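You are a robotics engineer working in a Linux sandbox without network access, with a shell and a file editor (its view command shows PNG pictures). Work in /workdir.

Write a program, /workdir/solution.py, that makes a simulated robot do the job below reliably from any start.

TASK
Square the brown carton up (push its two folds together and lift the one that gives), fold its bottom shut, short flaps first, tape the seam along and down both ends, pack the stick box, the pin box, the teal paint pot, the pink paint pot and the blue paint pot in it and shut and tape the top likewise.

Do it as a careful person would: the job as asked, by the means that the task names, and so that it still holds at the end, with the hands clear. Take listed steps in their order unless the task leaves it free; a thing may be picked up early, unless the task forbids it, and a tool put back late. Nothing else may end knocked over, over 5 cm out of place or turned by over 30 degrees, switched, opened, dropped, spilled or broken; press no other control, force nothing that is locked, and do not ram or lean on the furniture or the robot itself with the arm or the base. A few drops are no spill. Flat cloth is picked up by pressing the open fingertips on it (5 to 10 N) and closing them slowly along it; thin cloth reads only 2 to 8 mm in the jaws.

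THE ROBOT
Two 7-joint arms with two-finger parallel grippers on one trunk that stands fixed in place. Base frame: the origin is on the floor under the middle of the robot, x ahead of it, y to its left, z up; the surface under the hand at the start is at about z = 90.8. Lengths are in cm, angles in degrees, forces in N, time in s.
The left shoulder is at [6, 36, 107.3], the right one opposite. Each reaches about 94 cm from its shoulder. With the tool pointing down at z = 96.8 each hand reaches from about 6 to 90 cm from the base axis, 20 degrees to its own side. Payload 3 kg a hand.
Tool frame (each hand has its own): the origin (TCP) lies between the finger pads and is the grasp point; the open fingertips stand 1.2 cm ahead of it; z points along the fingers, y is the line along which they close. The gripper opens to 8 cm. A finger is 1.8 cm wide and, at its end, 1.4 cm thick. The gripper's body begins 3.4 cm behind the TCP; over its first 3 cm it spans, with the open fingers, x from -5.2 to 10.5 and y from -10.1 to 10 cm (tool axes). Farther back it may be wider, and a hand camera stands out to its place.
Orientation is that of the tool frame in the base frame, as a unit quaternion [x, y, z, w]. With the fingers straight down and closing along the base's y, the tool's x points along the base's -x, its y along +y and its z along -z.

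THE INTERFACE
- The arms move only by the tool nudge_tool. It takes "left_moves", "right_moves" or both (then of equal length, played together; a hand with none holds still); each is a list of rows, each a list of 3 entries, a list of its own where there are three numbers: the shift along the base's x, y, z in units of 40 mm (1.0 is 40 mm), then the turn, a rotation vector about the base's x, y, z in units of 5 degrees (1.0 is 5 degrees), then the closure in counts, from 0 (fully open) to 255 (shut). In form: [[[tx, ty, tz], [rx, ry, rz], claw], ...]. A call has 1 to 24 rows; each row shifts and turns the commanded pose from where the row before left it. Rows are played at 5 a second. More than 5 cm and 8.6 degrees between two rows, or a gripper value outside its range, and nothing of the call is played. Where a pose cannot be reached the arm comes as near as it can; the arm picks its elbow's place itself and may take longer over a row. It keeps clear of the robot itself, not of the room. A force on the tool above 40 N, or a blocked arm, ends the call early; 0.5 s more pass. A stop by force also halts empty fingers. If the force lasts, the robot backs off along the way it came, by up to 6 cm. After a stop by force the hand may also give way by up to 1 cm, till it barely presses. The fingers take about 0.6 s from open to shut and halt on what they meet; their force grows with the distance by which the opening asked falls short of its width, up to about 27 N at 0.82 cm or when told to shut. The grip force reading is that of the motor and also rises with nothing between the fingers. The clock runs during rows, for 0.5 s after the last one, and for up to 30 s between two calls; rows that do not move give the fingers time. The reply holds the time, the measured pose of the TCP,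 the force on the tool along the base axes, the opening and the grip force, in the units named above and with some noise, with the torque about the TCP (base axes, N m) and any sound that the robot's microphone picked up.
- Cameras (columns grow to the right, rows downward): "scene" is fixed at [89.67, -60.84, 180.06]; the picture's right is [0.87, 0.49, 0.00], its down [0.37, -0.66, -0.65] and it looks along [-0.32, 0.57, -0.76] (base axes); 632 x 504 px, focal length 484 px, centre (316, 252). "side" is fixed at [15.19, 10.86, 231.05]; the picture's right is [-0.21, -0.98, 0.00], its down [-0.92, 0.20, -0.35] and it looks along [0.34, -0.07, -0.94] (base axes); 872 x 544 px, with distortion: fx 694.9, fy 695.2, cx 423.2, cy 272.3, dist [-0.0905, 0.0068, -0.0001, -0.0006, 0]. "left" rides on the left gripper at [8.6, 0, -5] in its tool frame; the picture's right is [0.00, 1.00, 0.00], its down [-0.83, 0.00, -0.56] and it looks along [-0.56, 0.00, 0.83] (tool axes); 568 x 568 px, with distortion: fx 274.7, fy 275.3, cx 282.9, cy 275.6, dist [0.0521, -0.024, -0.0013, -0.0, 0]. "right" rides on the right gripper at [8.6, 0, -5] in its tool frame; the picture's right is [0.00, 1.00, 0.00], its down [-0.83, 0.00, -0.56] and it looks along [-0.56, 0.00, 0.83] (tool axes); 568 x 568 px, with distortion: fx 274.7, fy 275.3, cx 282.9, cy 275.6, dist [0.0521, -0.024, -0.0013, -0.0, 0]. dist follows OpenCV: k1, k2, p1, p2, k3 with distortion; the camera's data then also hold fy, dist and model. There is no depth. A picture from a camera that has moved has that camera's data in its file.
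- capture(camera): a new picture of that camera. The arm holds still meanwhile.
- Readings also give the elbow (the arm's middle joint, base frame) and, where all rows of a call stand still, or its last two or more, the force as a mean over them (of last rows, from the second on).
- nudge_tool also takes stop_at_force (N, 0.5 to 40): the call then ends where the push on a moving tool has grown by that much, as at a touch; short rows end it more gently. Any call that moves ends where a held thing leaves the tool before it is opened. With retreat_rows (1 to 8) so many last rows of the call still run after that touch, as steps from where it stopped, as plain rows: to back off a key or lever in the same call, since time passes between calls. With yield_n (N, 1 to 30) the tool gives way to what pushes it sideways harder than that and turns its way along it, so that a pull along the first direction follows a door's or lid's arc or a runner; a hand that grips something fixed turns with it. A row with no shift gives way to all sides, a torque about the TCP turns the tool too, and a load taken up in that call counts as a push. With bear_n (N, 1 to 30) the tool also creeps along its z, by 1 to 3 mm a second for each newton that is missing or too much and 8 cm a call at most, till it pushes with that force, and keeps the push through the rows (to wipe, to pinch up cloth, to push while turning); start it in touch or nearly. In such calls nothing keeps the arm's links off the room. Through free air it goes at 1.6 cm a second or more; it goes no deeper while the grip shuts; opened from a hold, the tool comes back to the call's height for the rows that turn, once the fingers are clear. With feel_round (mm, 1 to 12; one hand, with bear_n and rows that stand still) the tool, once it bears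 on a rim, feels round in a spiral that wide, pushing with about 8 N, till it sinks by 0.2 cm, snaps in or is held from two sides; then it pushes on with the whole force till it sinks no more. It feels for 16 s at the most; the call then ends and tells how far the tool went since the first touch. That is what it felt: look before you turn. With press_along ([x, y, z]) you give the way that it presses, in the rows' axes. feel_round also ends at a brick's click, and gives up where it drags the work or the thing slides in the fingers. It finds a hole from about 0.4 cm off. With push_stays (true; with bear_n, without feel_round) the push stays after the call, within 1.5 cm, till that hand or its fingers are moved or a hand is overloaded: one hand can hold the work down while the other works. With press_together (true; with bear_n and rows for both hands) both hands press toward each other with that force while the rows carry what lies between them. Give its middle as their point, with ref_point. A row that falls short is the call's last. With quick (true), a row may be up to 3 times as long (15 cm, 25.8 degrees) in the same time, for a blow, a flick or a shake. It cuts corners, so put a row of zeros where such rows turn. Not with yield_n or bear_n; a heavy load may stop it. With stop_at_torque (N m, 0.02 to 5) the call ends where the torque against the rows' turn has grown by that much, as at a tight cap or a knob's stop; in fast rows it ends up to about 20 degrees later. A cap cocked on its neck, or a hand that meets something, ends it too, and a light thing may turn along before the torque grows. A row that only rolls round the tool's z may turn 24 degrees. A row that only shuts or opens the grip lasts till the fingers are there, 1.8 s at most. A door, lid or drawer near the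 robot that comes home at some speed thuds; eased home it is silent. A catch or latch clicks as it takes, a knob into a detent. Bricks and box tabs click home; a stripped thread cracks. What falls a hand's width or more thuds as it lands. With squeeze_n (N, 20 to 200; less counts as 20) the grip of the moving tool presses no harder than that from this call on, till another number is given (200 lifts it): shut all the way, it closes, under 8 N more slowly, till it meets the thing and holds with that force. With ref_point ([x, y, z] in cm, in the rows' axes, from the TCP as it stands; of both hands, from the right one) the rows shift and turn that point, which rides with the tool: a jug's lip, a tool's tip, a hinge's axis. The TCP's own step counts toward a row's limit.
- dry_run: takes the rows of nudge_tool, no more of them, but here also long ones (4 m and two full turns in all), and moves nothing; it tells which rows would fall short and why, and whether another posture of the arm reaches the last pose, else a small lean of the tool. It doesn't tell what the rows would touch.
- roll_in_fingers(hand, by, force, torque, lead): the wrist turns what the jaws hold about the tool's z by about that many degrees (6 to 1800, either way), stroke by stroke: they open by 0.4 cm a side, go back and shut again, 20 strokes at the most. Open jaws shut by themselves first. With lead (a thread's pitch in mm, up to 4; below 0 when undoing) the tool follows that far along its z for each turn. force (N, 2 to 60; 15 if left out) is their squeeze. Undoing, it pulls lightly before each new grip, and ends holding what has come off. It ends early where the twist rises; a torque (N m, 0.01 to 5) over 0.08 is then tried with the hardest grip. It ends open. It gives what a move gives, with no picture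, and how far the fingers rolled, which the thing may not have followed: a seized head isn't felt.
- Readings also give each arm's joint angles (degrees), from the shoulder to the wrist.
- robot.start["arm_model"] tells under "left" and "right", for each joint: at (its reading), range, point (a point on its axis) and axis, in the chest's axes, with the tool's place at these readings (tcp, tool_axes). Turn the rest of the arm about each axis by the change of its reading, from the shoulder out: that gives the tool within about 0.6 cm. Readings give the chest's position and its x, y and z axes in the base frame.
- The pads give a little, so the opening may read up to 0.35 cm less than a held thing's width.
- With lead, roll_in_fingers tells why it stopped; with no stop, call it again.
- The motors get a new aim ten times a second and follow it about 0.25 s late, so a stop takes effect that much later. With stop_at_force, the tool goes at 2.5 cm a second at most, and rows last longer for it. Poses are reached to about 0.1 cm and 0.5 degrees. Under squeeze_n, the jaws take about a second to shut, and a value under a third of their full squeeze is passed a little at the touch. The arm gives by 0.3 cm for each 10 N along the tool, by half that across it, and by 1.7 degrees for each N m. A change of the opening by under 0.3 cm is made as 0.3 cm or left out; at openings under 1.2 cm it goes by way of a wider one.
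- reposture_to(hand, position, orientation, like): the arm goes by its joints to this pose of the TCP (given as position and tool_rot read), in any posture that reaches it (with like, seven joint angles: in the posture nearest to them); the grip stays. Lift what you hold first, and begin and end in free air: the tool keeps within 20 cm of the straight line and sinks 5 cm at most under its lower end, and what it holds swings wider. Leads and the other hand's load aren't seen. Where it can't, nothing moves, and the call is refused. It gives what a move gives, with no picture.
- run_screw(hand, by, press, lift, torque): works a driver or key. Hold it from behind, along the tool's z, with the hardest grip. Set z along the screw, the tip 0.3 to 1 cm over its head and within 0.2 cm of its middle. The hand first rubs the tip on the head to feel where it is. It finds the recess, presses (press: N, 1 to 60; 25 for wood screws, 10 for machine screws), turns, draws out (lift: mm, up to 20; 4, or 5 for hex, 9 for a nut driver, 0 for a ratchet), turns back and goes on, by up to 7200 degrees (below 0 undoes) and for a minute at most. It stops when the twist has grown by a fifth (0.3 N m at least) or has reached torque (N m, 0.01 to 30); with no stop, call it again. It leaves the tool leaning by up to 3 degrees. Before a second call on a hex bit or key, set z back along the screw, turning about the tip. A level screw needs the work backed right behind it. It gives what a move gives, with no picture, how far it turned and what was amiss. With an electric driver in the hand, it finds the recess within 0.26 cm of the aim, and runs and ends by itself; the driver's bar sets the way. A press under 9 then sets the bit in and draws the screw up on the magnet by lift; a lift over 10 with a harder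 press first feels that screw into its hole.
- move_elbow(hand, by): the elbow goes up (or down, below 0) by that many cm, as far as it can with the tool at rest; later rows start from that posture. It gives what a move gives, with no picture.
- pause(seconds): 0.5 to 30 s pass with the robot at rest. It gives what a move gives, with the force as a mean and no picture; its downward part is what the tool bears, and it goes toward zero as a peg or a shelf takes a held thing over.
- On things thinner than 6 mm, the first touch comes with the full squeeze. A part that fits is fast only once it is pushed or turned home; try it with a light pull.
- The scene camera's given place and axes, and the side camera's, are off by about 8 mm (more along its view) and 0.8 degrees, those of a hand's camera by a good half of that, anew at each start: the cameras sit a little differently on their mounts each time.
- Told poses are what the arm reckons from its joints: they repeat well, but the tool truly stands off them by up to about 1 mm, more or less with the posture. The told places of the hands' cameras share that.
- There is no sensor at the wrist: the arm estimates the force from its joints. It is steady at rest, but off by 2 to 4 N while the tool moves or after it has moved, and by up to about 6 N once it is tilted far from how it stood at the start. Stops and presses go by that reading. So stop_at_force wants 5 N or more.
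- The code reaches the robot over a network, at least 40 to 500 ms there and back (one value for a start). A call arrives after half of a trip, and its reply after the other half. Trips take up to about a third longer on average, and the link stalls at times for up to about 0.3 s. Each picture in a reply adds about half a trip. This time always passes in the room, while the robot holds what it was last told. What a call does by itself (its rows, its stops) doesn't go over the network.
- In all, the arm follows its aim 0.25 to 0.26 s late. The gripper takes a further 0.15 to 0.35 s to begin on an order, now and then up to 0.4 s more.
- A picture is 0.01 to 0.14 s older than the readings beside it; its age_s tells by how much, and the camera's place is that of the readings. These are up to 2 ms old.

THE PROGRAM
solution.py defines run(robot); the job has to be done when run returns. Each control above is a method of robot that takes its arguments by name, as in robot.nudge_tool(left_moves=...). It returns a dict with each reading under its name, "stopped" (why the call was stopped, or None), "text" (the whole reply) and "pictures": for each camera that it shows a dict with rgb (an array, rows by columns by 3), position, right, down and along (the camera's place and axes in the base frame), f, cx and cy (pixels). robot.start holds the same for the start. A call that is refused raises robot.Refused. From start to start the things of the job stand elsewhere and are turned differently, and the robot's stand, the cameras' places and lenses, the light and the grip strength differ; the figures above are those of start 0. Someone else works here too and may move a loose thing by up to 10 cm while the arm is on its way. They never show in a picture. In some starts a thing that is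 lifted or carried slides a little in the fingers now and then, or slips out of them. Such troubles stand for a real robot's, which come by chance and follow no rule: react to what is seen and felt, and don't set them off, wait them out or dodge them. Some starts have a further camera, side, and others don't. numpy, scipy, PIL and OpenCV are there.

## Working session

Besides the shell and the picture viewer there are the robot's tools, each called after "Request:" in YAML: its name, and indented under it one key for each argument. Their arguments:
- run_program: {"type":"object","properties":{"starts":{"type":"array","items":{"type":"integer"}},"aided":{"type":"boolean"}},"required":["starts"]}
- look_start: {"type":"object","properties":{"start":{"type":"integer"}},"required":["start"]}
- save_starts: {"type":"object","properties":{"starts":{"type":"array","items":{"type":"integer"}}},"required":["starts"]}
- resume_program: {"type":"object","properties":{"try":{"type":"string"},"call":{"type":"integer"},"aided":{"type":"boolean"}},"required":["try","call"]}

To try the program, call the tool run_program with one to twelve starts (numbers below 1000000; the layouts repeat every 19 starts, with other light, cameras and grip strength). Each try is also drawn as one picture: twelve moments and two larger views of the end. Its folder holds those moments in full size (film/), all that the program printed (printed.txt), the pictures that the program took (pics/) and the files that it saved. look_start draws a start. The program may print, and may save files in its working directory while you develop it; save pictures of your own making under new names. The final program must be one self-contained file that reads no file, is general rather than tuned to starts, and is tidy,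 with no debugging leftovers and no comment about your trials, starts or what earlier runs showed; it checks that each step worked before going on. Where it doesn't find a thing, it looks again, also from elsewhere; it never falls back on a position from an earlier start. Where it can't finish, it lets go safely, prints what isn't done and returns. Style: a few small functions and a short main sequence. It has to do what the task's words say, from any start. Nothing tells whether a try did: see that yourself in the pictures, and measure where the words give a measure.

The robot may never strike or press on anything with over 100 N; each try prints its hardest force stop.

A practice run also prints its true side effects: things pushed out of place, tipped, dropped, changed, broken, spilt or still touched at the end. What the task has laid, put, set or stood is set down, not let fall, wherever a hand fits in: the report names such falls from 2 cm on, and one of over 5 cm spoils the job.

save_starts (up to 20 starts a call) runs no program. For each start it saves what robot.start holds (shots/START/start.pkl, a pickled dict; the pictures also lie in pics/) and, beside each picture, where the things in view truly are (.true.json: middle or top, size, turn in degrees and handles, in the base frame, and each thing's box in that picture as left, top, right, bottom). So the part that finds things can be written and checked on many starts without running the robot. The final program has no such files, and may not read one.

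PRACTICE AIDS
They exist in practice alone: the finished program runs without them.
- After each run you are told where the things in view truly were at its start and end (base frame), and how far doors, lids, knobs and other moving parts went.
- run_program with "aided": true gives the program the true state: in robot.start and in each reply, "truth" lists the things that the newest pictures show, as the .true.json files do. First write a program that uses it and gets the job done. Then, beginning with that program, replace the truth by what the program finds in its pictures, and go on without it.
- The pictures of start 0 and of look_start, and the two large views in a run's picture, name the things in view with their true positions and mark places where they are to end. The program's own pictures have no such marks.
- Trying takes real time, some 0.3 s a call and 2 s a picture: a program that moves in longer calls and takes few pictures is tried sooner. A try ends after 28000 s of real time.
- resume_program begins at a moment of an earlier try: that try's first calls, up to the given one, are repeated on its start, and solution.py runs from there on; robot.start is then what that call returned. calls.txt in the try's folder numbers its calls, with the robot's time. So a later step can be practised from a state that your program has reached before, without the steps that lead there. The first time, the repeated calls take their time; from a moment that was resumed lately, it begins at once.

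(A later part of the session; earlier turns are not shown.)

Request:
run_program:
  starts: [19,20,21,22,23,24,25,26,27,28,31,34]
  aided: true

```text
start 19: the program ran to its end; ended at 30 s after 18 calls; force stops 0; side effects: none; picture: runs/050_start19/film.png
truly, at the start (base frame, cm): brown carton middle [66.3, 1.0, 91.3], turned -75.0 degrees; stick box middle [94.7, 32.3, 92.5], turned 92.0 degrees; brown carton inside top [62.0, -0.2, 99.9], turned -75.0 degrees; pin box middle [59.1, 40.4, 92.9], turned -40.0 degrees; teal paint pot middle [84.8, 22.1, 93.1], turned 164.0 degrees; pink paint pot middle [66.9, 24.6, 93.1], turned 101.0 degrees; blue paint pot middle [60.4, -39.7, 93.1], turned -161.0 degrees; brown carton back bottom flap middle [61.8, -17.9, 92.3], turned to 0.0 degrees (shut 90.0, open 0.0); brown carton right bottom flap middle [63.1, -21.1, 91.6], turned to -0.0 degrees (shut 90.0, open 0.0); brown carton back wall middle [70.8, -15.4, 92.3], turned to 178.0 degrees (shut 90.0, open 0.0); brown carton left bottom flap middle [56.7, 2.0, 92.0], turned to 0.0 degrees (shut 90.0, open 0.0); brown carton right wall middle [71.8, -18.8, 91.6], turned to 2.0 degrees (shut 90.0, open 0.0); brown carton left wall middle [65.4, 4.4, 92.0], turned to 2.0 degrees (shut 90.0, open 0.0); brown carton front bottom flap middle [57.3, -1.5, 91.3], turned to 0.0 degrees (shut 90.0, open 0.0); brown carton left top flap middle [74.1, 6.8, 92.0], turned to 0.0 degrees (shut 90.0, open 0.0); brown carton back top flap middle [79.9, -12.9, 92.3], turned to 0.0 degrees (shut 90.0, open 0.0)
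truly, at the end (base frame, cm): brown carton middle [66.3, 1.0, 91.3], turned -75.0 degrees; stick box middle [94.7, 32.3, 92.5], turned 92.0 degrees; brown carton inside top [62.0, -0.2, 99.9], turned -75.0 degrees; pin box middle [59.1, 40.4, 92.9], turned -40.0 degrees; teal paint pot middle [84.8, 22.1, 93.1], turned 164.0 degrees; pink paint pot middle [66.9, 24.6, 93.1], turned 101.0 degrees; blue paint pot middle [60.4, -39.7, 93.1], turned -161.0 degrees; brown carton left wall middle [65.4, 4.4, 92.0], turned to 2.0 degrees (shut 90.0, open 0.0); brown carton left bottom flap middle [56.7, 2.0, 92.0], turned to 0.0 degrees (shut 90.0, open 0.0); brown carton left top flap middle [74.1, 6.8, 92.0], turned to 0.0 degrees (shut 90.0, open 0.0); brown carton front bottom flap middle [57.3, -1.5, 91.3], turned to 0.0 degrees (shut 90.0, open 0.0); brown carton front top flap middle [75.4, 3.5, 91.3], turned to 0.0 degrees (shut 90.0, open 0.0); wide side unit top drawer middle [71.8, 14.6, 75.1], slid to 0.0 (shut 0.0, open 40.0); brown carton back wall middle [70.8, -15.4, 92.3], turned to 178.0 degrees (shut 90.0, open 0.0); brown carton back bottom flap middle [61.8, -17.9, 92.3], turned to 0.0 degrees (shut 90.0, open 0.0); brown carton back top flap middle [79.9, -12.9, 92.3], turned to 0.0 degrees (shut 90.0, open 0.0)
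truly, parts that move: brown carton back bottom flap turns from 90 (shut) to 0 (open) degrees: 0 at the start, 0 to 0 on the way, 0 at the end; brown carton right bottom flap turns from 90 (shut) to 0 (open) degrees: -0 at the start, -0 to -0 on the way, -0 at the end; brown carton back wall turns from 90 (shut) to 0 (open) degrees: 178 at the start, 178 to 178 on the way, 178 at the end; brown carton left bottom flap turns from 90 (shut) to 0 (open) degrees: 0 at the start, 0 to 0 on the way, 0 at the end; brown carton right wall turns from 90 (shut) to 0 (open) degrees: 2 at the start, 2 to 2 on the way, 2 at the end; brown carton left wall turns from 90 (shut) to 0 (open) degrees: 2 at the start, 2 to 2 on the way, 2 at the end; brown carton front bottom flap turns from 90 (shut) to 0 (open) degrees: 0 at the start, 0 to 0 on the way, 0 at the end; brown carton left top flap turns from 90 (shut) to 0 (open) degrees: 0 at the start, 0 to 0 on the way, 0 at the end
-8 2.57 [0.1 0.6 0.9]
9 2.1 [0.4 0.4 1.9]

start 20: the program ran to its end; ended at 26 s after 18 calls; force stops 0; side effects: none; picture: runs/050_start20/film.png
truly, at the start (base frame, cm): brown carton middle [70.2, 19.4, 91.6], turned -89.0 degrees; stick box middle [89.4, 48.9, 92.8], turned 148.0 degrees; brown carton inside top [65.7, 19.3, 100.2], turned -89.0 degrees; pin box middle [64.2, 38.7, 93.2], turned 107.0 degrees; teal paint pot middle [65.8, 53.0, 93.4], turned 111.0 degrees; pink paint pot middle [74.9, 55.3, 93.4], turned -168.0 degrees; blue paint pot middle [55.3, -23.6, 93.4], turned -67.0 degrees; brown carton back bottom flap middle [61.0, 2.3, 92.5], turned to 0.0 degrees (shut 90.0, open 0.0); brown carton right bottom flap middle [61.4, -1.2, 91.9], turned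 to -0.0 degrees (shut 90.0, open 0.0); brown carton back wall middle [70.4, 2.4, 92.5], turned to 178.0 degrees (shut 90.0, open 0.0); brown carton left bottom flap middle [61.1, 22.8, 92.2], turned to 0.0 degrees (shut 90.0, open 0.0); brown carton front bottom flap middle [60.8, 19.3, 91.6], turned to 0.0 degrees (shut 90.0, open 0.0); brown carton back top flap middle [79.8, 2.5, 92.5], turned to 0.0 degrees (shut 90.0, open 0.0); brown carton right top flap middle [79.4, -1.0, 91.9], turned to -0.0 degrees (shut 90.0, open 0.0); brown carton left wall middle [70.1, 22.9, 92.2], turned to 2.0 degrees (shut 90.0, open 0.0); brown carton front top flap middle [79.5, 19.5, 91.6], turned to 0.0 degrees (shut 90.0, open 0.0)
truly, at the end (base frame, cm): stick box middle [89.4, 48.9, 92.8], turned 148.0 degrees; brown carton inside top [65.7, 19.3, 100.2], turned -89.0 degrees; pin box middle [64.2, 38.7, 93.2], turned 107.0 degrees; teal paint pot middle [65.8, 53.0, 93.4], turned 111.0 degrees; pink paint pot middle [74.9, 55.3, 93.4], turned -168.0 degrees; blue paint pot middle [55.3, -23.6, 93.4], turned -67.0 degrees; brown carton left wall middle [70.1, 22.9, 92.2], turned to 2.0 degrees (shut 90.0, open 0.0); brown carton left top flap middle [79.1, 23.0, 92.2], turned to 0.0 degrees (shut 90.0, open 0.0); brown carton left bottom flap middle [61.1, 22.8, 92.2], turned to 0.0 degrees (shut 90.0, open 0.0); brown carton front top flap middle [79.5, 19.5, 91.6], turned to 0.0 degrees (shut 90.0, open 0.0); brown carton front bottom flap middle [60.8, 19.3, 91.6], turned to 0.0 degrees (shut 90.0, open 0.0); wide side unit top drawer middle [71.7, 30.8, 75.4], slid to 0.0 (shut 0.0, open 40.0); brown carton back wall middle [70.4, 2.4, 92.5], turned to 178.0 degrees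 (shut 90.0, open 0.0); brown carton back top flap middle [79.8, 2.6, 92.5], turned to 0.0 degrees (shut 90.0, open 0.0); brown carton back bottom flap middle [61.0, 2.3, 92.5], turned to 0.0 degrees (shut 90.0, open 0.0); brown carton right wall middle [70.4, -1.1, 91.9], turned to 2.0 degrees (shut 90.0, open 0.0)
truly, parts that move: brown carton back bottom flap turns from 90 (shut) to 0 (open) degrees: 0 at the start, 0 to 0 on the way, 0 at the end; brown carton right bottom flap turns from 90 (shut) to 0 (open) degrees: -0 at the start, -0 to -0 on the way, -0 at the end; brown carton back wall turns from 90 (shut) to 0 (open) degrees: 178 at the start, 178 to 178 on the way, 178 at the end; brown carton left bottom flap turns from 90 (shut) to 0 (open) degrees: 0 at the start, 0 to 0 on the way, 0 at the end; brown carton front bottom flap turns from 90 (shut) to 0 (open) degrees: 0 at the start, 0 to 0 on the way, 0 at the end; brown carton back top flap turns from 90 (shut) to 0 (open) degrees: 0 at the start, 0 to 0 on the way, 0 at the end; brown carton right top flap turns from 90 (shut) to 0 (open) degrees: -0 at the start, -0 to -0 on the way, -0 at the end; brown carton left wall turns from 90 (shut) to 0 (open) degrees: 2 at the start, 2 to 2 on the way, 2 at the end
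-8 2.49 [ 1.4 -0.8  1.8]
9 2.05 [-0.4  0.   2.7]

start 21: the program ran to its end; ended at 24 s after 18 calls; force stops 0; side effects: none; picture: runs/050_start21/film.png
truly, at the start (base frame, cm): brown carton middle [66.1, -6.8, 91.5], turned -100.0 degrees; stick box middle [70.0, 14.6, 92.8], turned -17.0 degrees; brown carton inside top [61.7, -6.1, 100.2], turned -100.0 degrees; pin box middle [71.9, 29.9, 93.2], turned 176.0 degrees; teal paint pot middle [86.1, 15.7, 93.4], turned -52.0 degrees; pink paint pot middle [60.6, 25.1, 93.4], turned -104.0 degrees; blue paint pot middle [54.1, -40.3, 93.4], turned 85.0 degrees; brown carton back bottom flap middle [54.0, -22.0, 92.5], turned to 0.0 degrees (shut 90.0, open 0.0); brown carton right bottom flap middle [53.8, -25.5, 91.8], turned to -0.0 degrees (shut 90.0, open 0.0); brown carton back wall middle [63.3, -23.6, 92.5], turned to 178.0 degrees (shut 90.0, open 0.0); brown carton right wall middle [62.7, -27.1, 91.8], turned to 2.0 degrees (shut 90.0, open 0.0); brown carton right top flap middle [71.5, -28.6, 91.8], turned to -0.0 degrees (shut 90.0, open 0.0); brown carton back top flap middle [72.5, -25.2, 92.5], turned to 0.0 degrees (shut 90.0, open 0.0); brown carton front bottom flap middle [56.9, -5.3, 91.5], turned to 0.0 degrees (shut 90.0, open 0.0); brown carton left bottom flap middle [57.8, -1.9, 92.2], turned to 0.0 degrees (shut 90.0, open 0.0); blue tape gun middle [75.0, -47.4, 94.3], turned 8.0 degrees
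truly, at the end (base frame, cm): brown carton middle [66.1, -6.8, 91.5], turned -100.0 degrees; stick box middle [70.0, 14.6, 92.8], turned -17.0 degrees; brown carton inside top [61.7, -6.1, 100.2], turned -100.0 degrees; pin box middle [71.9, 29.9, 93.2], turned 176.0 degrees; teal paint pot middle [86.1, 15.7, 93.4], turned -52.0 degrees; pink paint pot middle [60.6, 25.1, 93.4], turned -104.0 degrees; blue paint pot middle [54.1, -40.3, 93.4], turned 85.0 degrees; brown carton left wall middle [66.7, -3.4, 92.2], turned to 2.0 degrees (shut 90.0, open 0.0); brown carton left top flap middle [75.6, -4.9, 92.2], turned to 0.0 degrees (shut 90.0, open 0.0); brown carton left bottom flap middle [57.8, -1.9, 92.2], turned to 0.0 degrees (shut 90.0, open 0.0); brown carton front top flap middle [75.4, -8.4, 91.5], turned to 0.0 degrees (shut 90.0, open 0.0); brown carton front bottom flap middle [56.9, -5.3, 91.5], turned to 0.0 degrees (shut 90.0, open 0.0); wide side unit top drawer middle [72.5, 6.2, 75.3], slid to 0.0 (shut 0.0, open 40.0); brown carton back wall middle [63.3, -23.6, 92.5], turned to 178.0 degrees (shut 90.0, open 0.0); brown carton back top flap middle [72.5, -25.2, 92.5], turned to 0.0 degrees (shut 90.0, open 0.0); brown carton back bottom flap middle [54.0, -22.0, 92.5], turned to 0.0 degrees (shut 90.0, open 0.0)
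truly, parts that move: brown carton back bottom flap turns from 90 (shut) to 0 (open) degrees: 0 at the start, 0 to 0 on the way, 0 at the end; brown carton right bottom flap turns from 90 (shut) to 0 (open) degrees: -0 at the start, -0 to -0 on the way, -0 at the end; brown carton back wall turns from 90 (shut) to 0 (open) degrees: 178 at the start, 178 to 178 on the way, 178 at the end; brown carton right wall turns from 90 (shut) to 0 (open) degrees: 2 at the start, 2 to 2 on the way, 2 at the end; brown carton right top flap turns from 90 (shut) to 0 (open) degrees: -0 at the start, -0 to -0 on the way, -0 at the end; brown carton back top flap turns from 90 (shut) to 0 (open) degrees: 0 at the start, 0 to 0 on the way, 0 at the end; brown carton front bottom flap turns from 90 (shut) to 0 (open) degrees: 0 at the start, 0 to 0 on the way, 0 at the end; brown carton left bottom flap turns from 90 (shut) to 0 (open) degrees: 0 at the start, 0 to 0 on the way, 0 at the end
-8 2.55 [0.2 0.6 2.7]
9 2.08 [-0.6 -0.3  2.1]

start 22: the program ran to its end; ended at 14 s after 12 calls; force stops 0; side effects: none; picture: runs/050_start22/film.png
truly, at the start (base frame, cm): brown carton middle [77.8, -10.1, 92.2], turned -118.0 degrees; stick box middle [89.1, 21.3, 93.4], turned -83.0 degrees; brown carton inside top [73.9, -8.0, 100.9], turned -118.0 degrees; pin box middle [75.9, 10.6, 93.8], turned 10.0 degrees; teal paint pot middle [71.3, 29.8, 94.0], turned 136.0 degrees; pink paint pot middle [65.7, 18.3, 94.0], turned 85.0 degrees; blue paint pot middle [56.6, -43.3, 94.0], turned -15.0 degrees; brown carton right bottom flap middle [60.3, -23.9, 92.5], turned to -0.0 degrees (shut 90.0, open 0.0); brown carton back bottom flap middle [61.6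, -20.6, 93.2], turned to 0.0 degrees (shut 90.0, open 0.0); brown carton back wall middle [69.8, -25.1, 93.2], turned to 178.0 degrees (shut 90.0, open 0.0); brown carton back top flap middle [78.1, -29.5, 93.2], turned to 0.0 degrees (shut 90.0, open 0.0); brown carton front bottom flap middle [69.6, -5.6, 92.2], turned to 0.0 degrees (shut 90.0, open 0.0); brown carton left bottom flap middle [71.6, -2.7, 92.9], turned to 0.0 degrees (shut 90.0, open 0.0); blue tape gun middle [78.2, -49.2, 94.9], turned 5.0 degrees; brown carton left wall middle [79.5, -7.0, 92.9], turned to 2.0 degrees (shut 90.0, open 0.0)
truly, at the end (base frame, cm): brown carton middle [77.8, -10.1, 92.2], turned -118.0 degrees; stick box middle [89.1, 21.3, 93.4], turned -83.0 degrees; brown carton inside top [73.9, -8.0, 100.9], turned -118.0 degrees; pin box middle [75.9, 10.6, 93.8], turned 10.0 degrees; teal paint pot middle [71.3, 29.8, 94.0], turned 136.0 degrees; pink paint pot middle [65.7, 18.3, 94.0], turned 85.0 degrees; blue paint pot middle [56.6, -43.3, 94.0], turned -15.0 degrees; brown carton left bottom flap middle [71.6, -2.7, 92.9], turned to 0.0 degrees (shut 90.0, open 0.0); brown carton front bottom flap middle [69.6, -5.6, 92.2], turned to 0.0 degrees (shut 90.0, open 0.0); brown carton left wall middle [79.5, -7.0, 92.9], turned to 2.0 degrees (shut 90.0, open 0.0); brown carton back bottom flap middle [61.6, -20.6, 93.2], turned to 0.0 degrees (shut 90.0, open 0.0); brown carton left top flap middle [87.4, -11.2, 92.9], turned to 0.0 degrees (shut 90.0, open 0.0); brown carton front top flap middle [86.1, -14.5, 92.2], turned to 0.0 degrees (shut 90.0, open 0.0); brown carton back wall middle [69.8, -25.1, 93.2], turned to 178.0 degrees (shut 90.0, open 0.0); brown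 carton right bottom flap middle [60.3, -23.9, 92.5], turned to -0.0 degrees (shut 90.0, open 0.0); brown carton right wall middle [68.2, -28.2, 92.5], turned to 2.0 degrees (shut 90.0, open 0.0)
truly, parts that move: brown carton right bottom flap turns from 90 (shut) to 0 (open) degrees: -0 at the start, -0 to -0 on the way, -0 at the end; brown carton back bottom flap turns from 90 (shut) to 0 (open) degrees: 0 at the start, 0 to 0 on the way, 0 at the end; brown carton back wall turns from 90 (shut) to 0 (open) degrees: 178 at the start, 178 to 178 on the way, 178 at the end; brown carton back top flap turns from 90 (shut) to 0 (open) degrees: 0 at the start, 0 to 0 on the way, 0 at the end; brown carton front bottom flap turns from 90 (shut) to 0 (open) degrees: 0 at the start, 0 to 0 on the way, 0 at the end; brown carton left bottom flap turns from 90 (shut) to 0 (open) degrees: 0 at the start, 0 to 0 on the way, 0 at the end; brown carton left wall turns from 90 (shut) to 0 (open) degrees: 2 at the start, 2 to 2 on the way, 2 at the end; brown carton front top flap turns from 90 (shut) to 0 (open) degrees: 0 at the start, 0 to 0 on the way, 0 at the end
FAILED the arm was stopped: row 9 (row 9: the arm is stretched; short by 3.5 cm and 8.0 degrees) [('main', 642), ('both', 207), ('move', 203)]
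 13.7  (77.8, -10.1, 92.2, -118.0, 0) [0.6, -2.3, -0.5] [0.2, -0.5, 0.1] 0.0 8.0 
 l p [70.62, -5.97, 109.3] aim [ 70.62  -5.97 109.3 ] T [0.28, 0.05, -0.04] q [30, 57, 8, 26, -7, 96, -85]
 r p [57.96, -30.26, 127.0] aim [ 57.96 -30.26 127.  ] T [0.0, -0.02, 0.0] q [-5, -5, 11, 96, 1, 89, -106]

start 23: the program ran to its end; ended at 27 s after 18 calls; force stops 0; side effects: none; picture: runs/050_start23/film.png
truly, at the start (base frame, cm): brown carton middle [69.4, 0.8, 91.6], turned -89.0 degrees; stick box middle [83.6, 26.4, 92.8], turned 100.0 degrees; brown carton inside top [65.0, 0.7, 100.3], turned -89.0 degrees; pin box middle [68.4, 33.8, 93.2], turned 149.0 degrees; teal paint pot middle [94.8, 26.6, 93.4], turned -59.0 degrees; pink paint pot middle [66.1, 24.2, 93.4], turned -36.0 degrees; blue paint pot middle [55.9, -32.9, 93.4], turned 18.0 degrees; brown carton back wall middle [69.8, -16.2, 92.6], turned to 178.0 degrees (shut 90.0, open 0.0); brown carton back bottom flap middle [60.4, -16.4, 92.6], turned to 0.0 degrees (shut 90.0, open 0.0); brown carton right wall middle [69.9, -19.7, 91.9], turned to 2.0 degrees (shut 90.0, open 0.0); brown carton right bottom flap middle [60.9, -19.9, 91.9], turned to -0.0 degrees (shut 90.0, open 0.0); brown carton back top flap middle [79.2, -16.0, 92.6], turned to 0.0 degrees (shut 90.0, open 0.0); brown carton right top flap middle [78.9, -19.5, 91.9], turned to -0.0 degrees (shut 90.0, open 0.0); brown carton front bottom flap middle [60.1, 0.6, 91.6], turned to 0.0 degrees (shut 90.0, open 0.0); brown carton left wall middle [69.4, 4.3, 92.3], turned to 2.0 degrees (shut 90.0, open 0.0); brown carton left bottom flap middle [60.4, 4.1, 92.3], turned to 0.0 degrees (shut 90.0, open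 0.0)
truly, at the end (base frame, cm): brown carton middle [69.4, 0.8, 91.6], turned -89.0 degrees; stick box middle [83.6, 26.4, 92.8], turned 100.0 degrees; brown carton inside top [65.0, 0.7, 100.3], turned -89.0 degrees; pin box middle [68.4, 33.8, 93.2], turned 149.0 degrees; teal paint pot middle [94.8, 26.6, 93.4], turned -59.0 degrees; pink paint pot middle [66.1, 24.2, 93.4], turned -36.0 degrees; blue paint pot middle [55.9, -32.9, 93.4], turned 18.0 degrees; brown carton left wall middle [69.4, 4.3, 92.3], turned to 2.0 degrees (shut 90.0, open 0.0); brown carton left bottom flap middle [60.4, 4.1, 92.3], turned to 0.0 degrees (shut 90.0, open 0.0); brown carton left top flap middle [78.4, 4.5, 92.3], turned to 0.0 degrees (shut 90.0, open 0.0); brown carton front bottom flap middle [60.1, 0.6, 91.6], turned to 0.0 degrees (shut 90.0, open 0.0); brown carton front top flap middle [78.8, 1.0, 91.6], turned to 0.0 degrees (shut 90.0, open 0.0); wide side unit top drawer middle [70.9, 12.2, 75.4], slid to 0.0 (shut 0.0, open 40.0); brown carton back wall middle [69.8, -16.2, 92.6], turned to 178.0 degrees (shut 90.0, open 0.0); brown carton back bottom flap middle [60.4, -16.4, 92.6], turned to 0.0 degrees (shut 90.0, open 0.0); brown carton back top flap middle [79.2, -16.0, 92.6], turned to 0.0 degrees (shut 90.0, open 0.0)
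truly, parts that move: brown carton back wall turns from 90 (shut) to 0 (open) degrees: 178 at the start, 178 to 178 on the way, 178 at the end; brown carton back bottom flap turns from 90 (shut) to 0 (open) degrees: 0 at the start, 0 to 0 on the way, 0 at the end; brown carton right wall turns from 90 (shut) to 0 (open) degrees: 2 at the start, 2 to 2 on the way, 2 at the end; brown carton right bottom flap turns from 90 (shut) to 0 (open) degrees: -0 at the start, -0 to -0 on the way, -0 at the end; brown carton back top flap turns from 90 (shut) to 0 (open) degrees: 0 at the start, 0 to 0 on the way, 0 at the end; brown carton right top flap turns from 90 (shut) to 0 (open) degrees: -0 at the start, -0 to -0 on the way, -0 at the end; brown carton front bottom flap turns from 90 (shut) to 0 (open) degrees: 0 at the start, 0 to 0 on the way, 0 at the end; brown carton left wall turns from 90 (shut) to 0 (open) degrees: 2 at the start, 2 to 2 on the way, 2 at the end
-8 2.59 [ 1.1 -0.6  1.5]
9 2.13 [0.  0.5 0.6]

start 24: the program ran to its end; ended at 30 s after 18 calls; force stops 0; side effects: none; picture: runs/050_start24/film.png
truly, at the start (base frame, cm): brown carton middle [69.5, 8.8, 90.9], turned -110.0 degrees; stick box middle [87.7, 31.1, 92.2], turned -179.0 degrees; brown carton inside top [65.3, 10.3, 99.6], turned -110.0 degrees; pin box middle [70.2, 33.6, 92.6], turned 116.0 degrees; teal paint pot middle [61.3, 36.1, 92.8], turned 62.0 degrees; pink paint pot middle [65.6, 47.4, 92.8], turned -61.0 degrees; blue paint pot middle [56.1, -35.8, 92.8], turned 170.0 degrees; brown carton back bottom flap middle [54.8, -4.0, 91.9], turned to 0.0 degrees (shut 90.0, open 0.0); brown carton right bottom flap middle [54.0, -7.4, 91.2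], turned to -0.0 degrees (shut 90.0, open 0.0); brown carton back wall middle [63.6, -7.2, 91.9], turned to 178.0 degrees (shut 90.0, open 0.0); brown carton front bottom flap middle [60.7, 12.0, 90.9], turned to 0.0 degrees (shut 90.0, open 0.0); brown carton back top flap middle [72.5, -10.4, 91.9], turned to 0.0 degrees (shut 90.0, open 0.0); brown carton left bottom flap middle [62.2, 15.2, 91.6], turned to 0.0 degrees (shut 90.0, open 0.0); brown carton left wall middle [70.7, 12.1, 91.6], turned to 2.0 degrees (shut 90.0, open 0.0); brown carton front top flap middle [78.3, 5.5, 90.9], turned to 0.0 degrees (shut 90.0, open 0.0); brown carton left top flap middle [79.1, 9.0, 91.6], turned to 0.0 degrees (shut 90.0, open 0.0)
truly, at the end (base frame, cm): brown carton middle [69.5, 8.8, 90.9], turned -110.0 degrees; stick box middle [87.7, 31.1, 92.2], turned -179.0 degrees; brown carton inside top [65.3, 10.3, 99.6], turned -110.0 degrees; pin box middle [70.2, 33.6, 92.6], turned 116.0 degrees; teal paint pot middle [61.3, 36.1, 92.8], turned 62.0 degrees; pink paint pot middle [65.6, 47.4, 92.8], turned -61.0 degrees; blue paint pot middle [56.1, -35.8, 92.8], turned 170.0 degrees; brown carton left wall middle [70.7, 12.1, 91.6], turned to 2.0 degrees (shut 90.0, open 0.0); brown carton left top flap middle [79.1, 9.0, 91.6], turned to 0.0 degrees (shut 90.0, open 0.0); brown carton left bottom flap middle [62.2, 15.2, 91.6], turned to 0.0 degrees (shut 90.0, open 0.0); brown carton front top flap middle [78.3, 5.6, 90.9], turned to 0.0 degrees (shut 90.0, open 0.0); brown carton front bottom flap middle [60.7, 12.0, 90.9], turned to 0.0 degrees (shut 90.0, open 0.0); wide side unit top drawer middle [67.5, 20.0, 74.7], slid to 0.0 (shut 0.0, open 40.0);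 brown carton back wall middle [63.6, -7.2, 91.9], turned to 178.0 degrees (shut 90.0, open 0.0); brown carton back top flap middle [72.5, -10.4, 91.9], turned to 0.0 degrees (shut 90.0, open 0.0); brown carton back bottom flap middle [54.8, -4.0, 91.9], turned to 0.0 degrees (shut 90.0, open 0.0)
truly, parts that move: brown carton back bottom flap turns from 90 (shut) to 0 (open) degrees: 0 at the start, 0 to 0 on the way, 0 at the end; brown carton right bottom flap turns from 90 (shut) to 0 (open) degrees: -0 at the start, -0 to -0 on the way, -0 at the end; brown carton back wall turns from 90 (shut) to 0 (open) degrees: 178 at the start, 178 to 178 on the way, 178 at the end; brown carton front bottom flap turns from 90 (shut) to 0 (open) degrees: 0 at the start, 0 to 0 on the way, 0 at the end; brown carton back top flap turns from 90 (shut) to 0 (open) degrees: 0 at the start, 0 to 0 on the way, 0 at the end; brown carton left bottom flap turns from 90 (shut) to 0 (open) degrees: 0 at the start, 0 to 0 on the way, 0 at the end; brown carton left wall turns from 90 (shut) to 0 (open) degrees: 2 at the start, 2 to 2 on the way, 2 at the end; brown carton front top flap turns from 90 (shut) to 0 (open) degrees: 0 at the start, 0 to 0 on the way, 0 at the end
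-8 2.54 [-0.2  1.1  1.8]
9 2.08 [-0.5 -0.4  2.6]

start 25: the program ran to its end; ended at 26 s after 18 calls; force stops 0; side effects: none; picture: runs/050_start25/film.png
truly, at the start (base frame, cm): brown carton middle [67.1, 10.9, 91.2], turned -90.0 degrees; stick box middle [82.3, 36.2, 92.4], turned 1.0 degrees; brown carton inside top [62.6, 10.9, 99.8], turned -90.0 degrees; pin box middle [64.7, 48.5, 92.8], turned -5.0 degrees; teal paint pot middle [86.7, 28.2, 93.0], turned -58.0 degrees; pink paint pot middle [85.9, 15.1, 93.0], turned -87.0 degrees; blue paint pot middle [50.5, -34.2, 93.0], turned 129.0 degrees; brown carton back bottom flap middle [57.7, -6.1, 92.1], turned to 0.0 degrees (shut 90.0, open 0.0); brown carton right bottom flap middle [58.1, -9.6, 91.5], turned to -0.0 degrees (shut 90.0, open 0.0); brown carton back wall middle [67.1, -6.1, 92.1], turned to 178.0 degrees (shut 90.0, open 0.0); brown carton left bottom flap middle [58.1, 14.4, 91.8], turned to 0.0 degrees (shut 90.0, open 0.0); brown carton right wall middle [67.1, -9.6, 91.5], turned to 2.0 degrees (shut 90.0, open 0.0); brown carton front bottom flap middle [57.7, 10.9, 91.2], turned to 0.0 degrees (shut 90.0, open 0.0); brown carton left wall middle [67.1, 14.4, 91.8], turned to 2.0 degrees (shut 90.0, open 0.0); brown carton right top flap middle [76.1, -9.6, 91.5], turned to -0.0 degrees (shut 90.0, open 0.0); brown carton back top flap middle [76.5, -6.1, 92.1], turned to 0.0 degrees (shut 90.0, open 0.0)
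truly, at the end (base frame, cm): stick box middle [82.3, 36.2, 92.4], turned 1.0 degrees; brown carton inside top [62.6, 10.9, 99.8], turned -90.0 degrees; pin box middle [64.7, 48.5, 92.8], turned -5.0 degrees; teal paint pot middle [86.7, 28.2, 93.0], turned -58.0 degrees; pink paint pot middle [85.9, 15.1, 93.0], turned -87.0 degrees; blue paint pot middle [50.5, -34.2, 93.0], turned 129.0 degrees; brown carton left wall middle [67.1, 14.4, 91.8], turned to 2.0 degrees (shut 90.0, open 0.0); brown carton left top flap middle [76.1, 14.4, 91.8], turned to 0.0 degrees (shut 90.0, open 0.0); brown carton left bottom flap middle [58.1, 14.4, 91.8], turned to 0.0 degrees (shut 90.0, open 0.0); brown carton front top flap middle [76.5, 10.9, 91.2], turned to 0.0 degrees (shut 90.0, open 0.0); brown carton front bottom flap middle [57.7, 10.9, 91.2], turned to 0.0 degrees (shut 90.0, open 0.0); wide side unit top drawer middle [69.6, 21.0, 75.0], slid to 0.0 (shut 0.0, open 40.0); brown carton back wall middle [67.1, -6.1, 92.1], turned to 178.0 degrees (shut 90.0, open 0.0); brown carton back top flap middle [76.5, -6.1, 92.1], turned to 0.0 degrees (shut 90.0, open 0.0); brown carton back bottom flap middle [57.7, -6.1, 92.1], turned to 0.0 degrees (shut 90.0, open 0.0); brown carton right wall middle [67.1, -9.6, 91.5], turned to 2.0 degrees (shut 90.0, open 0.0)
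truly, parts that move: brown carton back bottom flap turns from 90 (shut) to 0 (open) degrees: 0 at the start, 0 to 0 on the way, 0 at the end; brown carton right bottom flap turns from 90 (shut) to 0 (open) degrees: -0 at the start, -0 to -0 on the way, -0 at the end; brown carton back wall turns from 90 (shut) to 0 (open) degrees: 178 at the start, 178 to 178 on the way, 178 at the end; brown carton left bottom flap turns from 90 (shut) to 0 (open) degrees: 0 at the start, 0 to 0 on the way, 0 at the end; brown carton right wall turns from 90 (shut) to 0 (open) degrees: 2 at the start, 2 to 2 on the way, 2 at the end; brown carton front bottom flap turns from 90 (shut) to 0 (open) degrees: 0 at the start, 0 to 0 on the way, 0 at the end; brown carton left wall turns from 90 (shut) to 0 (open) degrees: 2 at the start, 2 to 2 on the way, 2 at the end; brown carton right top flap turns from 90 (shut) to 0 (open) degrees: -0 at the start, -0 to -0 on the way, -0 at the end
-8 2.55 [-0.1  0.6  0.2]
9 2.09 [-0.1 -0.1  0.5]

start 26: the program ran to its end; ended at 27 s after 18 calls; force stops 0; side effects: none; picture: runs/050_start26/film.png
truly, at the start (base frame, cm): brown carton middle [73.9, 4.2, 91.8], turned -87.0 degrees; stick box middle [98.2, 33.6, 93.0], turned -19.0 degrees; brown carton inside top [69.4, 4.0, 100.5], turned -87.0 degrees; pin box middle [74.6, 34.5, 93.4], turned -92.0 degrees; teal paint pot middle [76.3, 21.1, 93.6], turned -82.0 degrees; pink paint pot middle [68.7, 20.0, 93.6], turned 90.0 degrees; blue paint pot middle [61.1, -35.8, 93.6], turned -29.0 degrees; brown carton back bottom flap middle [65.2, -13.2, 92.8], turned to 0.0 degrees (shut 90.0, open 0.0); brown carton right bottom flap middle [65.8, -16.7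, 92.1], turned to -0.0 degrees (shut 90.0, open 0.0); brown carton back wall middle [74.6, -12.8, 92.8], turned to 178.0 degrees (shut 90.0, open 0.0); brown carton right wall middle [74.8, -16.3, 92.1], turned to 2.0 degrees (shut 90.0, open 0.0); brown carton front bottom flap middle [64.5, 3.8, 91.8], turned to 0.0 degrees (shut 90.0, open 0.0); brown carton left bottom flap middle [64.7, 7.3, 92.5], turned to 0.0 degrees (shut 90.0, open 0.0); brown carton left wall middle [73.7, 7.7, 92.5], turned to 2.0 degrees (shut 90.0, open 0.0); brown carton back top flap middle [84.0, -12.4, 92.8], turned to 0.0 degrees (shut 90.0, open 0.0); brown carton right top flap middle [83.8, -15.9, 92.1], turned to -0.0 degrees (shut 90.0, open 0.0)
truly, at the end (base frame, cm): brown carton middle [73.9, 4.2, 91.8], turned -87.0 degrees; stick box middle [98.2, 33.6, 93.0], turned -19.0 degrees; brown carton inside top [69.4, 4.0, 100.5], turned -87.0 degrees; pin box middle [74.6, 34.5, 93.4], turned -92.0 degrees; teal paint pot middle [76.3, 21.1, 93.6], turned -82.0 degrees; pink paint pot middle [68.7, 20.0, 93.6], turned 90.0 degrees; blue paint pot middle [61.1, -35.8, 93.6], turned -29.0 degrees; brown carton left wall middle [73.7, 7.7, 92.5], turned to 2.0 degrees (shut 90.0, open 0.0); brown carton left bottom flap middle [64.7, 7.3, 92.5], turned to 0.0 degrees (shut 90.0, open 0.0); brown carton left top flap middle [82.7, 8.1, 92.5], turned to 0.0 degrees (shut 90.0, open 0.0); brown carton front bottom flap middle [64.5, 3.8, 91.8], turned to 0.0 degrees (shut 90.0, open 0.0); brown carton front top flap middle [83.2, 4.6, 91.8], turned to 0.0 degrees (shut 90.0, open 0.0); wide side unit top drawer middle [75.1, 15.6, 75.6], slid to 0.0 (shut 0.0, open 40.0);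 brown carton back wall middle [74.6, -12.8, 92.8], turned to 178.0 degrees (shut 90.0, open 0.0); brown carton back bottom flap middle [65.2, -13.2, 92.8], turned to 0.0 degrees (shut 90.0, open 0.0); brown carton back top flap middle [84.0, -12.4, 92.8], turned to 0.0 degrees (shut 90.0, open 0.0)
truly, parts that move: brown carton back bottom flap turns from 90 (shut) to 0 (open) degrees: 0 at the start, 0 to 0 on the way, 0 at the end; brown carton right bottom flap turns from 90 (shut) to 0 (open) degrees: -0 at the start, -0 to -0 on the way, -0 at the end; brown carton back wall turns from 90 (shut) to 0 (open) degrees: 178 at the start, 178 to 178 on the way, 178 at the end; brown carton right wall turns from 90 (shut) to 0 (open) degrees: 2 at the start, 2 to 2 on the way, 2 at the end; brown carton front bottom flap turns from 90 (shut) to 0 (open) degrees: 0 at the start, 0 to 0 on the way, 0 at the end; brown carton left bottom flap turns from 90 (shut) to 0 (open) degrees: 0 at the start, 0 to 0 on the way, 0 at the end; brown carton left wall turns from 90 (shut) to 0 (open) degrees: 2 at the start, 2 to 2 on the way, 2 at the end; brown carton back top flap turns from 90 (shut) to 0 (open) degrees: 0 at the start, 0 to 0 on the way, 0 at the end
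-8 2.54 [-0.2  0.9 -0.4]
9 2.08 [ 0.7 -1.   0. ]

start 27: the program crashed; ended at 14 s after 11 calls; force stops 0; side effects: none; picture: runs/050_start27/film.png
truly, at the start (base frame, cm): brown carton middle [44.3, 58.8, 92.2], turned -41.0 degrees; stick box middle [33.2, 92.6, 93.4], turned -8.0 degrees; brown carton inside top [41.3, 55.4, 100.8], turned -41.0 degrees; pin box middle [30.4, 75.8, 93.8], turned 63.0 degrees; teal paint pot middle [20.4, 63.7, 94.0], turned -117.0 degrees; pink paint pot middle [13.9, 79.1, 94.0], turned 153.0 degrees; blue paint pot middle [65.0, 20.5, 94.0], turned -79.0 degrees; brown carton left bottom flap middle [35.7, 54.3, 92.8], turned to 0.0 degrees (shut 90.0, open 0.0)
truly, at the end (base frame, cm): stick box middle [33.2, 92.6, 93.4], turned -8.0 degrees; brown carton inside top [41.3, 55.4, 100.8], turned -41.0 degrees; pin box middle [30.4, 75.8, 93.8], turned 63.0 degrees; teal paint pot middle [20.4, 63.7, 94.0], turned -117.0 degrees; pink paint pot middle [13.9, 79.1, 94.0], turned 153.0 degrees; blue paint pot middle [65.0, 20.5, 94.0], turned -79.0 degrees; brown carton right bottom flap middle [53.8, 38.5, 92.5], turned to -0.0 degrees (shut 90.0, open 0.0); blue tape gun middle [80.2, 35.9, 94.9], turned 59.0 degrees; brown carton back bottom flap middle [50.9, 40.5, 93.1], turned to 0.0 degrees (shut 90.0, open 0.0); brown carton right wall middle [59.7, 45.3, 92.5], turned to 2.0 degrees (shut 90.0, open 0.0); brown carton back wall middle [57.1, 47.6, 93.1], turned to 178.0 degrees (shut 90.0, open 0.0)
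truly, parts that move: brown carton left bottom flap turns from 90 (shut) to 0 (open) degrees: 0 at the start, 0 to 0 on the way, 0 at the end; brown carton right bottom flap turns from 90 (shut) to 0 (open) degrees: -0 at the start, -0 to -0 on the way, -0 at the end; brown carton back bottom flap turns from 90 (shut) to 0 (open) degrees: 0 at the start, 0 to 0 on the way, 0 at the end; brown carton right wall turns from 90 (shut) to 0 (open) degrees: 2 at the start, 2 to 2 on the way, 2 at the end; brown carton back wall turns from 90 (shut) to 0 (open) degrees: 178 at the start, 178 to 178 on the way, 178 at the end
Traceback (most recent call last):
  File "solution.py", line 621, in run
    try: main(g)
         ~~~~^^^
  File "solution.py", line 640, in main
    c=T['brown carton']; S=Site(c['centre'][:2]+[c['foot_top_z'][0]],c['yaw']+90)
      ~^^^^^^^^^^^^^^^^
KeyError: 'brown carton'

start 28: the program ran to its end; ended at 27 s after 18 calls; force stops 0; side effects: none; picture: runs/050_start28/film.png
truly, at the start (base frame, cm): brown carton middle [68.6, 16.9, 92.2], turned -72.0 degrees; stick box middle [93.8, 49.9, 93.5], turned -157.0 degrees; brown carton inside top [64.4, 15.5, 100.9], turned -72.0 degrees; pin box middle [78.2, 38.4, 93.9], turned 43.0 degrees; teal paint pot middle [69.1, 37.0, 94.1], turned 84.0 degrees; pink paint pot middle [63.0, 60.1, 94.1], turned -152.0 degrees; blue paint pot middle [61.3, -14.3, 94.1], turned 128.0 degrees; brown carton back bottom flap middle [64.8, -2.2, 93.2], turned to 0.0 degrees (shut 90.0, open 0.0); brown carton right bottom flap middle [66.2, -5.4, 92.5], turned to -0.0 degrees (shut 90.0, open 0.0); brown carton front bottom flap middle [59.7, 14.0, 92.2], turned to 0.0 degrees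 (shut 90.0, open 0.0); brown carton left bottom flap middle [59.0, 17.5, 92.9], turned to 0.0 degrees (shut 90.0, open 0.0); brown carton back wall middle [73.7, 0.7, 93.2], turned to 178.0 degrees (shut 90.0, open 0.0); brown carton right wall middle [74.8, -2.7, 92.5], turned to 2.0 degrees (shut 90.0, open 0.0); brown carton left wall middle [67.6, 20.2, 92.9], turned to 2.0 degrees (shut 90.0, open 0.0); brown carton back top flap middle [82.7, 3.5, 93.2], turned to 0.0 degrees (shut 90.0, open 0.0); brown carton right top flap middle [83.4, 0.0, 92.5], turned to -0.0 degrees (shut 90.0, open 0.0)
truly, at the end (base frame, cm): stick box middle [93.8, 49.9, 93.5], turned -157.0 degrees; brown carton inside top [64.4, 15.5, 100.9], turned -72.0 degrees; pin box middle [78.2, 38.4, 93.9], turned 43.0 degrees; teal paint pot middle [69.1, 37.0, 94.1], turned 84.0 degrees; pink paint pot middle [63.0, 60.1, 94.1], turned -152.0 degrees; blue paint pot middle [61.3, -14.3, 94.1], turned 128.0 degrees; brown carton left wall middle [67.6, 20.2, 92.9], turned to 2.0 degrees (shut 90.0, open 0.0); brown carton left bottom flap middle [59.0, 17.5, 92.9], turned to 0.0 degrees (shut 90.0, open 0.0); brown carton left top flap middle [76.1, 22.9, 92.9], turned to 0.0 degrees (shut 90.0, open 0.0); brown carton front bottom flap middle [59.7, 14.0, 92.2], turned to 0.0 degrees (shut 90.0, open 0.0); brown carton front top flap middle [77.6, 19.7, 92.2], turned to 0.0 degrees (shut 90.0, open 0.0); wide side unit top drawer middle [76.1, 31.1, 76.0], slid to 0.0 (shut 0.0, open 40.0); brown carton back wall middle [73.7, 0.7, 93.2], turned to 178.0 degrees (shut 90.0, open 0.0); brown carton back bottom flap middle [64.8, -2.2, 93.2], turned to 0.0 degrees (shut 90.0, open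 0.0); brown carton back top flap middle [82.7, 3.5, 93.2], turned to 0.0 degrees (shut 90.0, open 0.0); brown carton right wall middle [74.8, -2.7, 92.5], turned to 2.0 degrees (shut 90.0, open 0.0)
truly, parts that move: brown carton back bottom flap turns from 90 (shut) to 0 (open) degrees: 0 at the start, 0 to 0 on the way, 0 at the end; brown carton right bottom flap turns from 90 (shut) to 0 (open) degrees: -0 at the start, -0 to -0 on the way, -0 at the end; brown carton front bottom flap turns from 90 (shut) to 0 (open) degrees: 0 at the start, 0 to 0 on the way, 0 at the end; brown carton left bottom flap turns from 90 (shut) to 0 (open) degrees: 0 at the start, 0 to 0 on the way, 0 at the end; brown carton back wall turns from 90 (shut) to 0 (open) degrees: 178 at the start, 178 to 178 on the way, 178 at the end; brown carton right wall turns from 90 (shut) to 0 (open) degrees: 2 at the start, 2 to 2 on the way, 2 at the end; brown carton left wall turns from 90 (shut) to 0 (open) degrees: 2 at the start, 2 to 2 on the way, 2 at the end; brown carton back top flap turns from 90 (shut) to 0 (open) degrees: 0 at the start, 0 to 0 on the way, 0 at the end
-8 2.38 [ 1.3 -1.9  0.6]
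9 1.96 [1.5 0.2 1.6]

start 31: the program ran to its end; ended at 28 s after 18 calls; force stops 0; side effects: none; picture: runs/050_start31/film.png
truly, at the start (base frame, cm): brown carton middle [73.4, 5.6, 91.6], turned -92.0 degrees; stick box middle [76.5, 46.0, 92.9], turned -47.0 degrees; brown carton inside top [68.9, 5.8, 100.3], turned -92.0 degrees; pin box middle [58.1, 50.3, 93.3], turned -114.0 degrees; teal paint pot middle [56.6, -2.6, 93.5], turned -56.0 degrees; pink paint pot middle [84.2, 23.9, 93.5], turned -4.0 degrees; blue paint pot middle [53.0, -28.2, 93.5], turned 51.0 degrees; brown carton back bottom flap middle [63.5, -11.1, 92.6], turned to 0.0 degrees (shut 90.0, open 0.0); brown carton right bottom flap middle [63.8, -14.6, 91.9], turned to -0.0 degrees (shut 90.0, open 0.0); brown carton back wall middle [72.9, -11.3, 92.6], turned to 178.0 degrees (shut 90.0, open 0.0); brown carton right wall middle [72.8, -14.9, 91.9], turned to 2.0 degrees (shut 90.0, open 0.0); brown carton front bottom flap middle [64.0, 5.9, 91.6], turned to 0.0 degrees (shut 90.0, open 0.0); brown carton left bottom flap middle [64.5, 9.4, 92.3], turned to 0.0 degrees (shut 90.0, open 0.0); brown carton back top flap middle [82.2, -11.6, 92.6], turned to 0.0 degrees (shut 90.0, open 0.0); brown carton left wall middle [73.5, 9.2, 92.3], turned to 2.0 degrees (shut 90.0, open 0.0); brown carton right top flap middle [81.7, -15.1, 91.9], turned to -0.0 degrees (shut 90.0, open 0.0)
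truly, at the end (base frame, cm): brown carton middle [73.4, 5.6, 91.6], turned -92.0 degrees; stick box middle [76.5, 46.0, 92.9], turned -47.0 degrees; brown carton inside top [68.9, 5.8, 100.3], turned -92.0 degrees; pin box middle [58.1, 50.3, 93.3], turned -114.0 degrees; teal paint pot middle [56.6, -2.6, 93.5], turned -56.0 degrees; pink paint pot middle [84.2, 23.9, 93.5], turned -4.0 degrees; blue paint pot middle [53.0, -28.2, 93.5], turned 51.0 degrees; brown carton left wall middle [73.5, 9.2, 92.3], turned to 2.0 degrees (shut 90.0, open 0.0); brown carton left top flap middle [82.5, 8.9, 92.3], turned to 0.0 degrees (shut 90.0, open 0.0); brown carton left bottom flap middle [64.5, 9.4, 92.3], turned to 0.0 degrees (shut 90.0, open 0.0); brown carton front top flap middle [82.7, 5.4, 91.6], turned to 0.0 degrees (shut 90.0, open 0.0); brown carton front bottom flap middle [64.0, 5.9, 91.6], turned to 0.0 degrees (shut 90.0, open 0.0); brown carton back wall middle [72.9, -11.3, 92.6], turned to 178.0 degrees (shut 90.0, open 0.0); brown carton back top flap middle [82.2, -11.6, 92.6], turned to 0.0 degrees (shut 90.0, open 0.0); brown carton back bottom flap middle [63.5, -11.1, 92.6], turned to 0.0 degrees (shut 90.0, open 0.0); brown carton right wall middle [72.8, -14.9, 91.9], turned to 2.0 degrees (shut 90.0, open 0.0)
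truly, parts that move: brown carton back bottom flap turns from 90 (shut) to 0 (open) degrees: 0 at the start, 0 to 0 on the way, 0 at the end; brown carton right bottom flap turns from 90 (shut) to 0 (open) degrees: -0 at the start, -0 to -0 on the way, -0 at the end; brown carton back wall turns from 90 (shut) to 0 (open) degrees: 178 at the start, 178 to 178 on the way, 178 at the end; brown carton right wall turns from 90 (shut) to 0 (open) degrees: 2 at the start, 2 to 2 on the way, 2 at the end; brown carton front bottom flap turns from 90 (shut) to 0 (open) degrees: 0 at the start, 0 to 0 on the way, 0 at the end; brown carton left bottom flap turns from 90 (shut) to 0 (open) degrees: 0 at the start, 0 to 0 on the way, 0 at the end; brown carton back top flap turns from 90 (shut) to 0 (open) degrees: 0 at the start, 0 to 0 on the way, 0 at the end; brown carton left wall turns from 90 (shut) to 0 (open) degrees: 2 at the start, 2 to 2 on the way, 2 at the end
-8 2.59 [1.3 0.3 0.7]
9 2.12 [-0.4  1.8 -0.1]

start 34: the program ran to its end; ended at 34 s after 18 calls; force stops 0; side effects: none; picture: runs/050_start34/film.png
truly, at the start (base frame, cm): brown carton middle [65.3, 4.6, 92.1], turned -89.0 degrees; stick box middle [90.5, 24.3, 93.3], turned 85.0 degrees; brown carton inside top [60.9, 4.5, 100.7], turned -89.0 degrees; pin box middle [65.8, 38.6, 93.7], turned 161.0 degrees; teal paint pot middle [73.5, 24.7, 93.9], turned -79.0 degrees; pink paint pot middle [86.1, 40.1, 93.9], turned -57.0 degrees; blue paint pot middle [56.8, -28.9, 93.9], turned -143.0 degrees; brown carton back bottom flap middle [56.4, -12.6, 93.1], turned to 0.0 degrees (shut 90.0, open 0.0); brown carton right bottom flap middle [56.8, -16.1, 92.4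], turned to -0.0 degrees (shut 90.0, open 0.0); brown carton back wall middle [65.7, -12.4, 93.1], turned to 178.0 degrees (shut 90.0, open 0.0); brown carton right wall middle [65.8, -15.9, 92.4], turned to 2.0 degrees (shut 90.0, open 0.0); brown carton front bottom flap middle [55.9, 4.4, 92.1], turned to 0.0 degrees (shut 90.0, open 0.0); brown carton left bottom flap middle [56.3, 7.9, 92.8], turned to 0.0 degrees (shut 90.0, open 0.0); brown carton left wall middle [65.2, 8.1, 92.8], turned to 2.0 degrees (shut 90.0, open 0.0); brown carton back top flap middle [75.1, -12.2, 93.1], turned to 0.0 degrees (shut 90.0, open 0.0); brown carton right top flap middle [74.8, -15.7, 92.4], turned to -0.0 degrees (shut 90.0, open 0.0)
truly, at the end (base frame, cm): brown carton middle [65.3, 4.6, 92.1], turned -89.0 degrees; stick box middle [90.5, 24.3, 93.3], turned 85.0 degrees; brown carton inside top [60.9, 4.5, 100.7], turned -89.0 degrees; pin box middle [65.8, 38.6, 93.7], turned 161.0 degrees; teal paint pot middle [73.5, 24.7, 93.9], turned -79.0 degrees; pink paint pot middle [86.1, 40.1, 93.9], turned -57.0 degrees; blue paint pot middle [56.8, -28.9, 93.9], turned -143.0 degrees; brown carton left wall middle [65.2, 8.1, 92.8], turned to 2.0 degrees (shut 90.0, open 0.0); brown carton left top flap middle [74.2, 8.3, 92.8], turned to 0.0 degrees (shut 90.0, open 0.0); brown carton left bottom flap middle [56.3, 7.9, 92.8], turned to 0.0 degrees (shut 90.0, open 0.0); brown carton front top flap middle [74.7, 4.8, 92.1], turned to 0.0 degrees (shut 90.0, open 0.0); brown carton front bottom flap middle [55.9, 4.4, 92.1], turned to 0.0 degrees (shut 90.0, open 0.0); wide side unit top drawer middle [76.2, 15.0, 75.9], slid to 0.0 (shut 0.0, open 40.0); brown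 carton back wall middle [65.7, -12.4, 93.1], turned to 178.0 degrees (shut 90.0, open 0.0); brown carton back top flap middle [75.1, -12.2, 93.1], turned to 0.0 degrees (shut 90.0, open 0.0); brown carton back bottom flap middle [56.4, -12.6, 93.1], turned to 0.0 degrees (shut 90.0, open 0.0)
truly, parts that move: brown carton back bottom flap turns from 90 (shut) to 0 (open) degrees: 0 at the start, 0 to 0 on the way, 0 at the end; brown carton right bottom flap turns from 90 (shut) to 0 (open) degrees: -0 at the start, -0 to -0 on the way, -0 at the end; brown carton back wall turns from 90 (shut) to 0 (open) degrees: 178 at the start, 178 to 178 on the way, 178 at the end; brown carton right wall turns from 90 (shut) to 0 (open) degrees: 2 at the start, 2 to 2 on the way, 2 at the end; brown carton front bottom flap turns from 90 (shut) to 0 (open) degrees: 0 at the start, 0 to 0 on the way, 0 at the end; brown carton left bottom flap turns from 90 (shut) to 0 (open) degrees: 0 at the start, 0 to 0 on the way, 0 at the end; brown carton left wall turns from 90 (shut) to 0 (open) degrees: 2 at the start, 2 to 2 on the way, 2 at the end; brown carton back top flap turns from 90 (shut) to 0 (open) degrees: 0 at the start, 0 to 0 on the way, 0 at the end
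-8 2.65 [ 0.2 -0.8  1. ]
9 2.17 [ 0.7 -0.3  2.1]
```

Request:
save_starts:
  starts: [27,29,30,32,33,35,36,37,38,39,40,41,42,43,44,45,46,47,48,49]

```text
shots/27: start.pkl, pics/000_scene.true.json, pics/000_right.true.json, pics/000_left.true.json, pics/000_side.true.json
shots/29: start.pkl, pics/000_scene.true.json, pics/000_right.true.json, pics/000_left.true.json, pics/000_side.true.json
shots/30: start.pkl, pics/000_scene.true.json, pics/000_right.true.json, pics/000_left.true.json, pics/000_side.true.json
shots/32: start.pkl, pics/000_scene.true.json, pics/000_right.true.json, pics/000_left.true.json, pics/000_side.true.json
shots/33: start.pkl, pics/000_scene.true.json, pics/000_right.true.json, pics/000_left.true.json, pics/000_side.true.json
shots/35: start.pkl, pics/000_scene.true.json, pics/000_right.true.json, pics/000_left.true.json, pics/000_side.true.json
shots/36: start.pkl, pics/000_scene.true.json, pics/000_right.true.json, pics/000_left.true.json, pics/000_side.true.json
shots/37: start.pkl, pics/000_scene.true.json, pics/000_right.true.json, pics/000_left.true.json, pics/000_side.true.json
shots/38: start.pkl, pics/000_scene.true.json, pics/000_right.true.json, pics/000_left.true.json, pics/000_side.true.json
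shots/39: start.pkl, pics/000_scene.true.json, pics/000_right.true.json, pics/000_left.true.json, pics/000_side.true.json
shots/40: start.pkl, pics/000_scene.true.json, pics/000_right.true.json, pics/000_left.true.json, pics/000_side.true.json
shots/41: start.pkl, pics/000_scene.true.json, pics/000_right.true.json, pics/000_left.true.json, pics/000_side.true.json
shots/42: start.pkl, pics/000_scene.true.json, pics/000_right.true.json, pics/000_left.true.json, pics/000_side.true.json
shots/43: start.pkl, pics/000_scene.true.json, pics/000_right.true.json, pics/000_left.true.json, pics/000_side.true.json
shots/44: start.pkl, pics/000_scene.true.json, pics/000_right.true.json, pics/000_left.true.json, pics/000_side.true.json
shots/45: start.pkl, pics/000_scene.true.json, pics/000_right.true.json, pics/000_left.true.json, pics/000_side.true.json
shots/46: start.pkl, pics/000_scene.true.json, pics/000_right.true.json, pics/000_left.true.json, pics/000_side.true.json
shots/47: start.pkl, pics/000_scene.true.json, pics/000_right.true.json, pics/000_left.true.json, pics/000_side.true.json
shots/48: start.pkl, pics/000_scene.true.json, pics/000_right.true.json, pics/000_left.true.json, pics/000_side.true.json
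shots/49: start.pkl, pics/000_scene.true.json, pics/000_right.true.json, pics/000_left.true.json, pics/000_side.true.json
```

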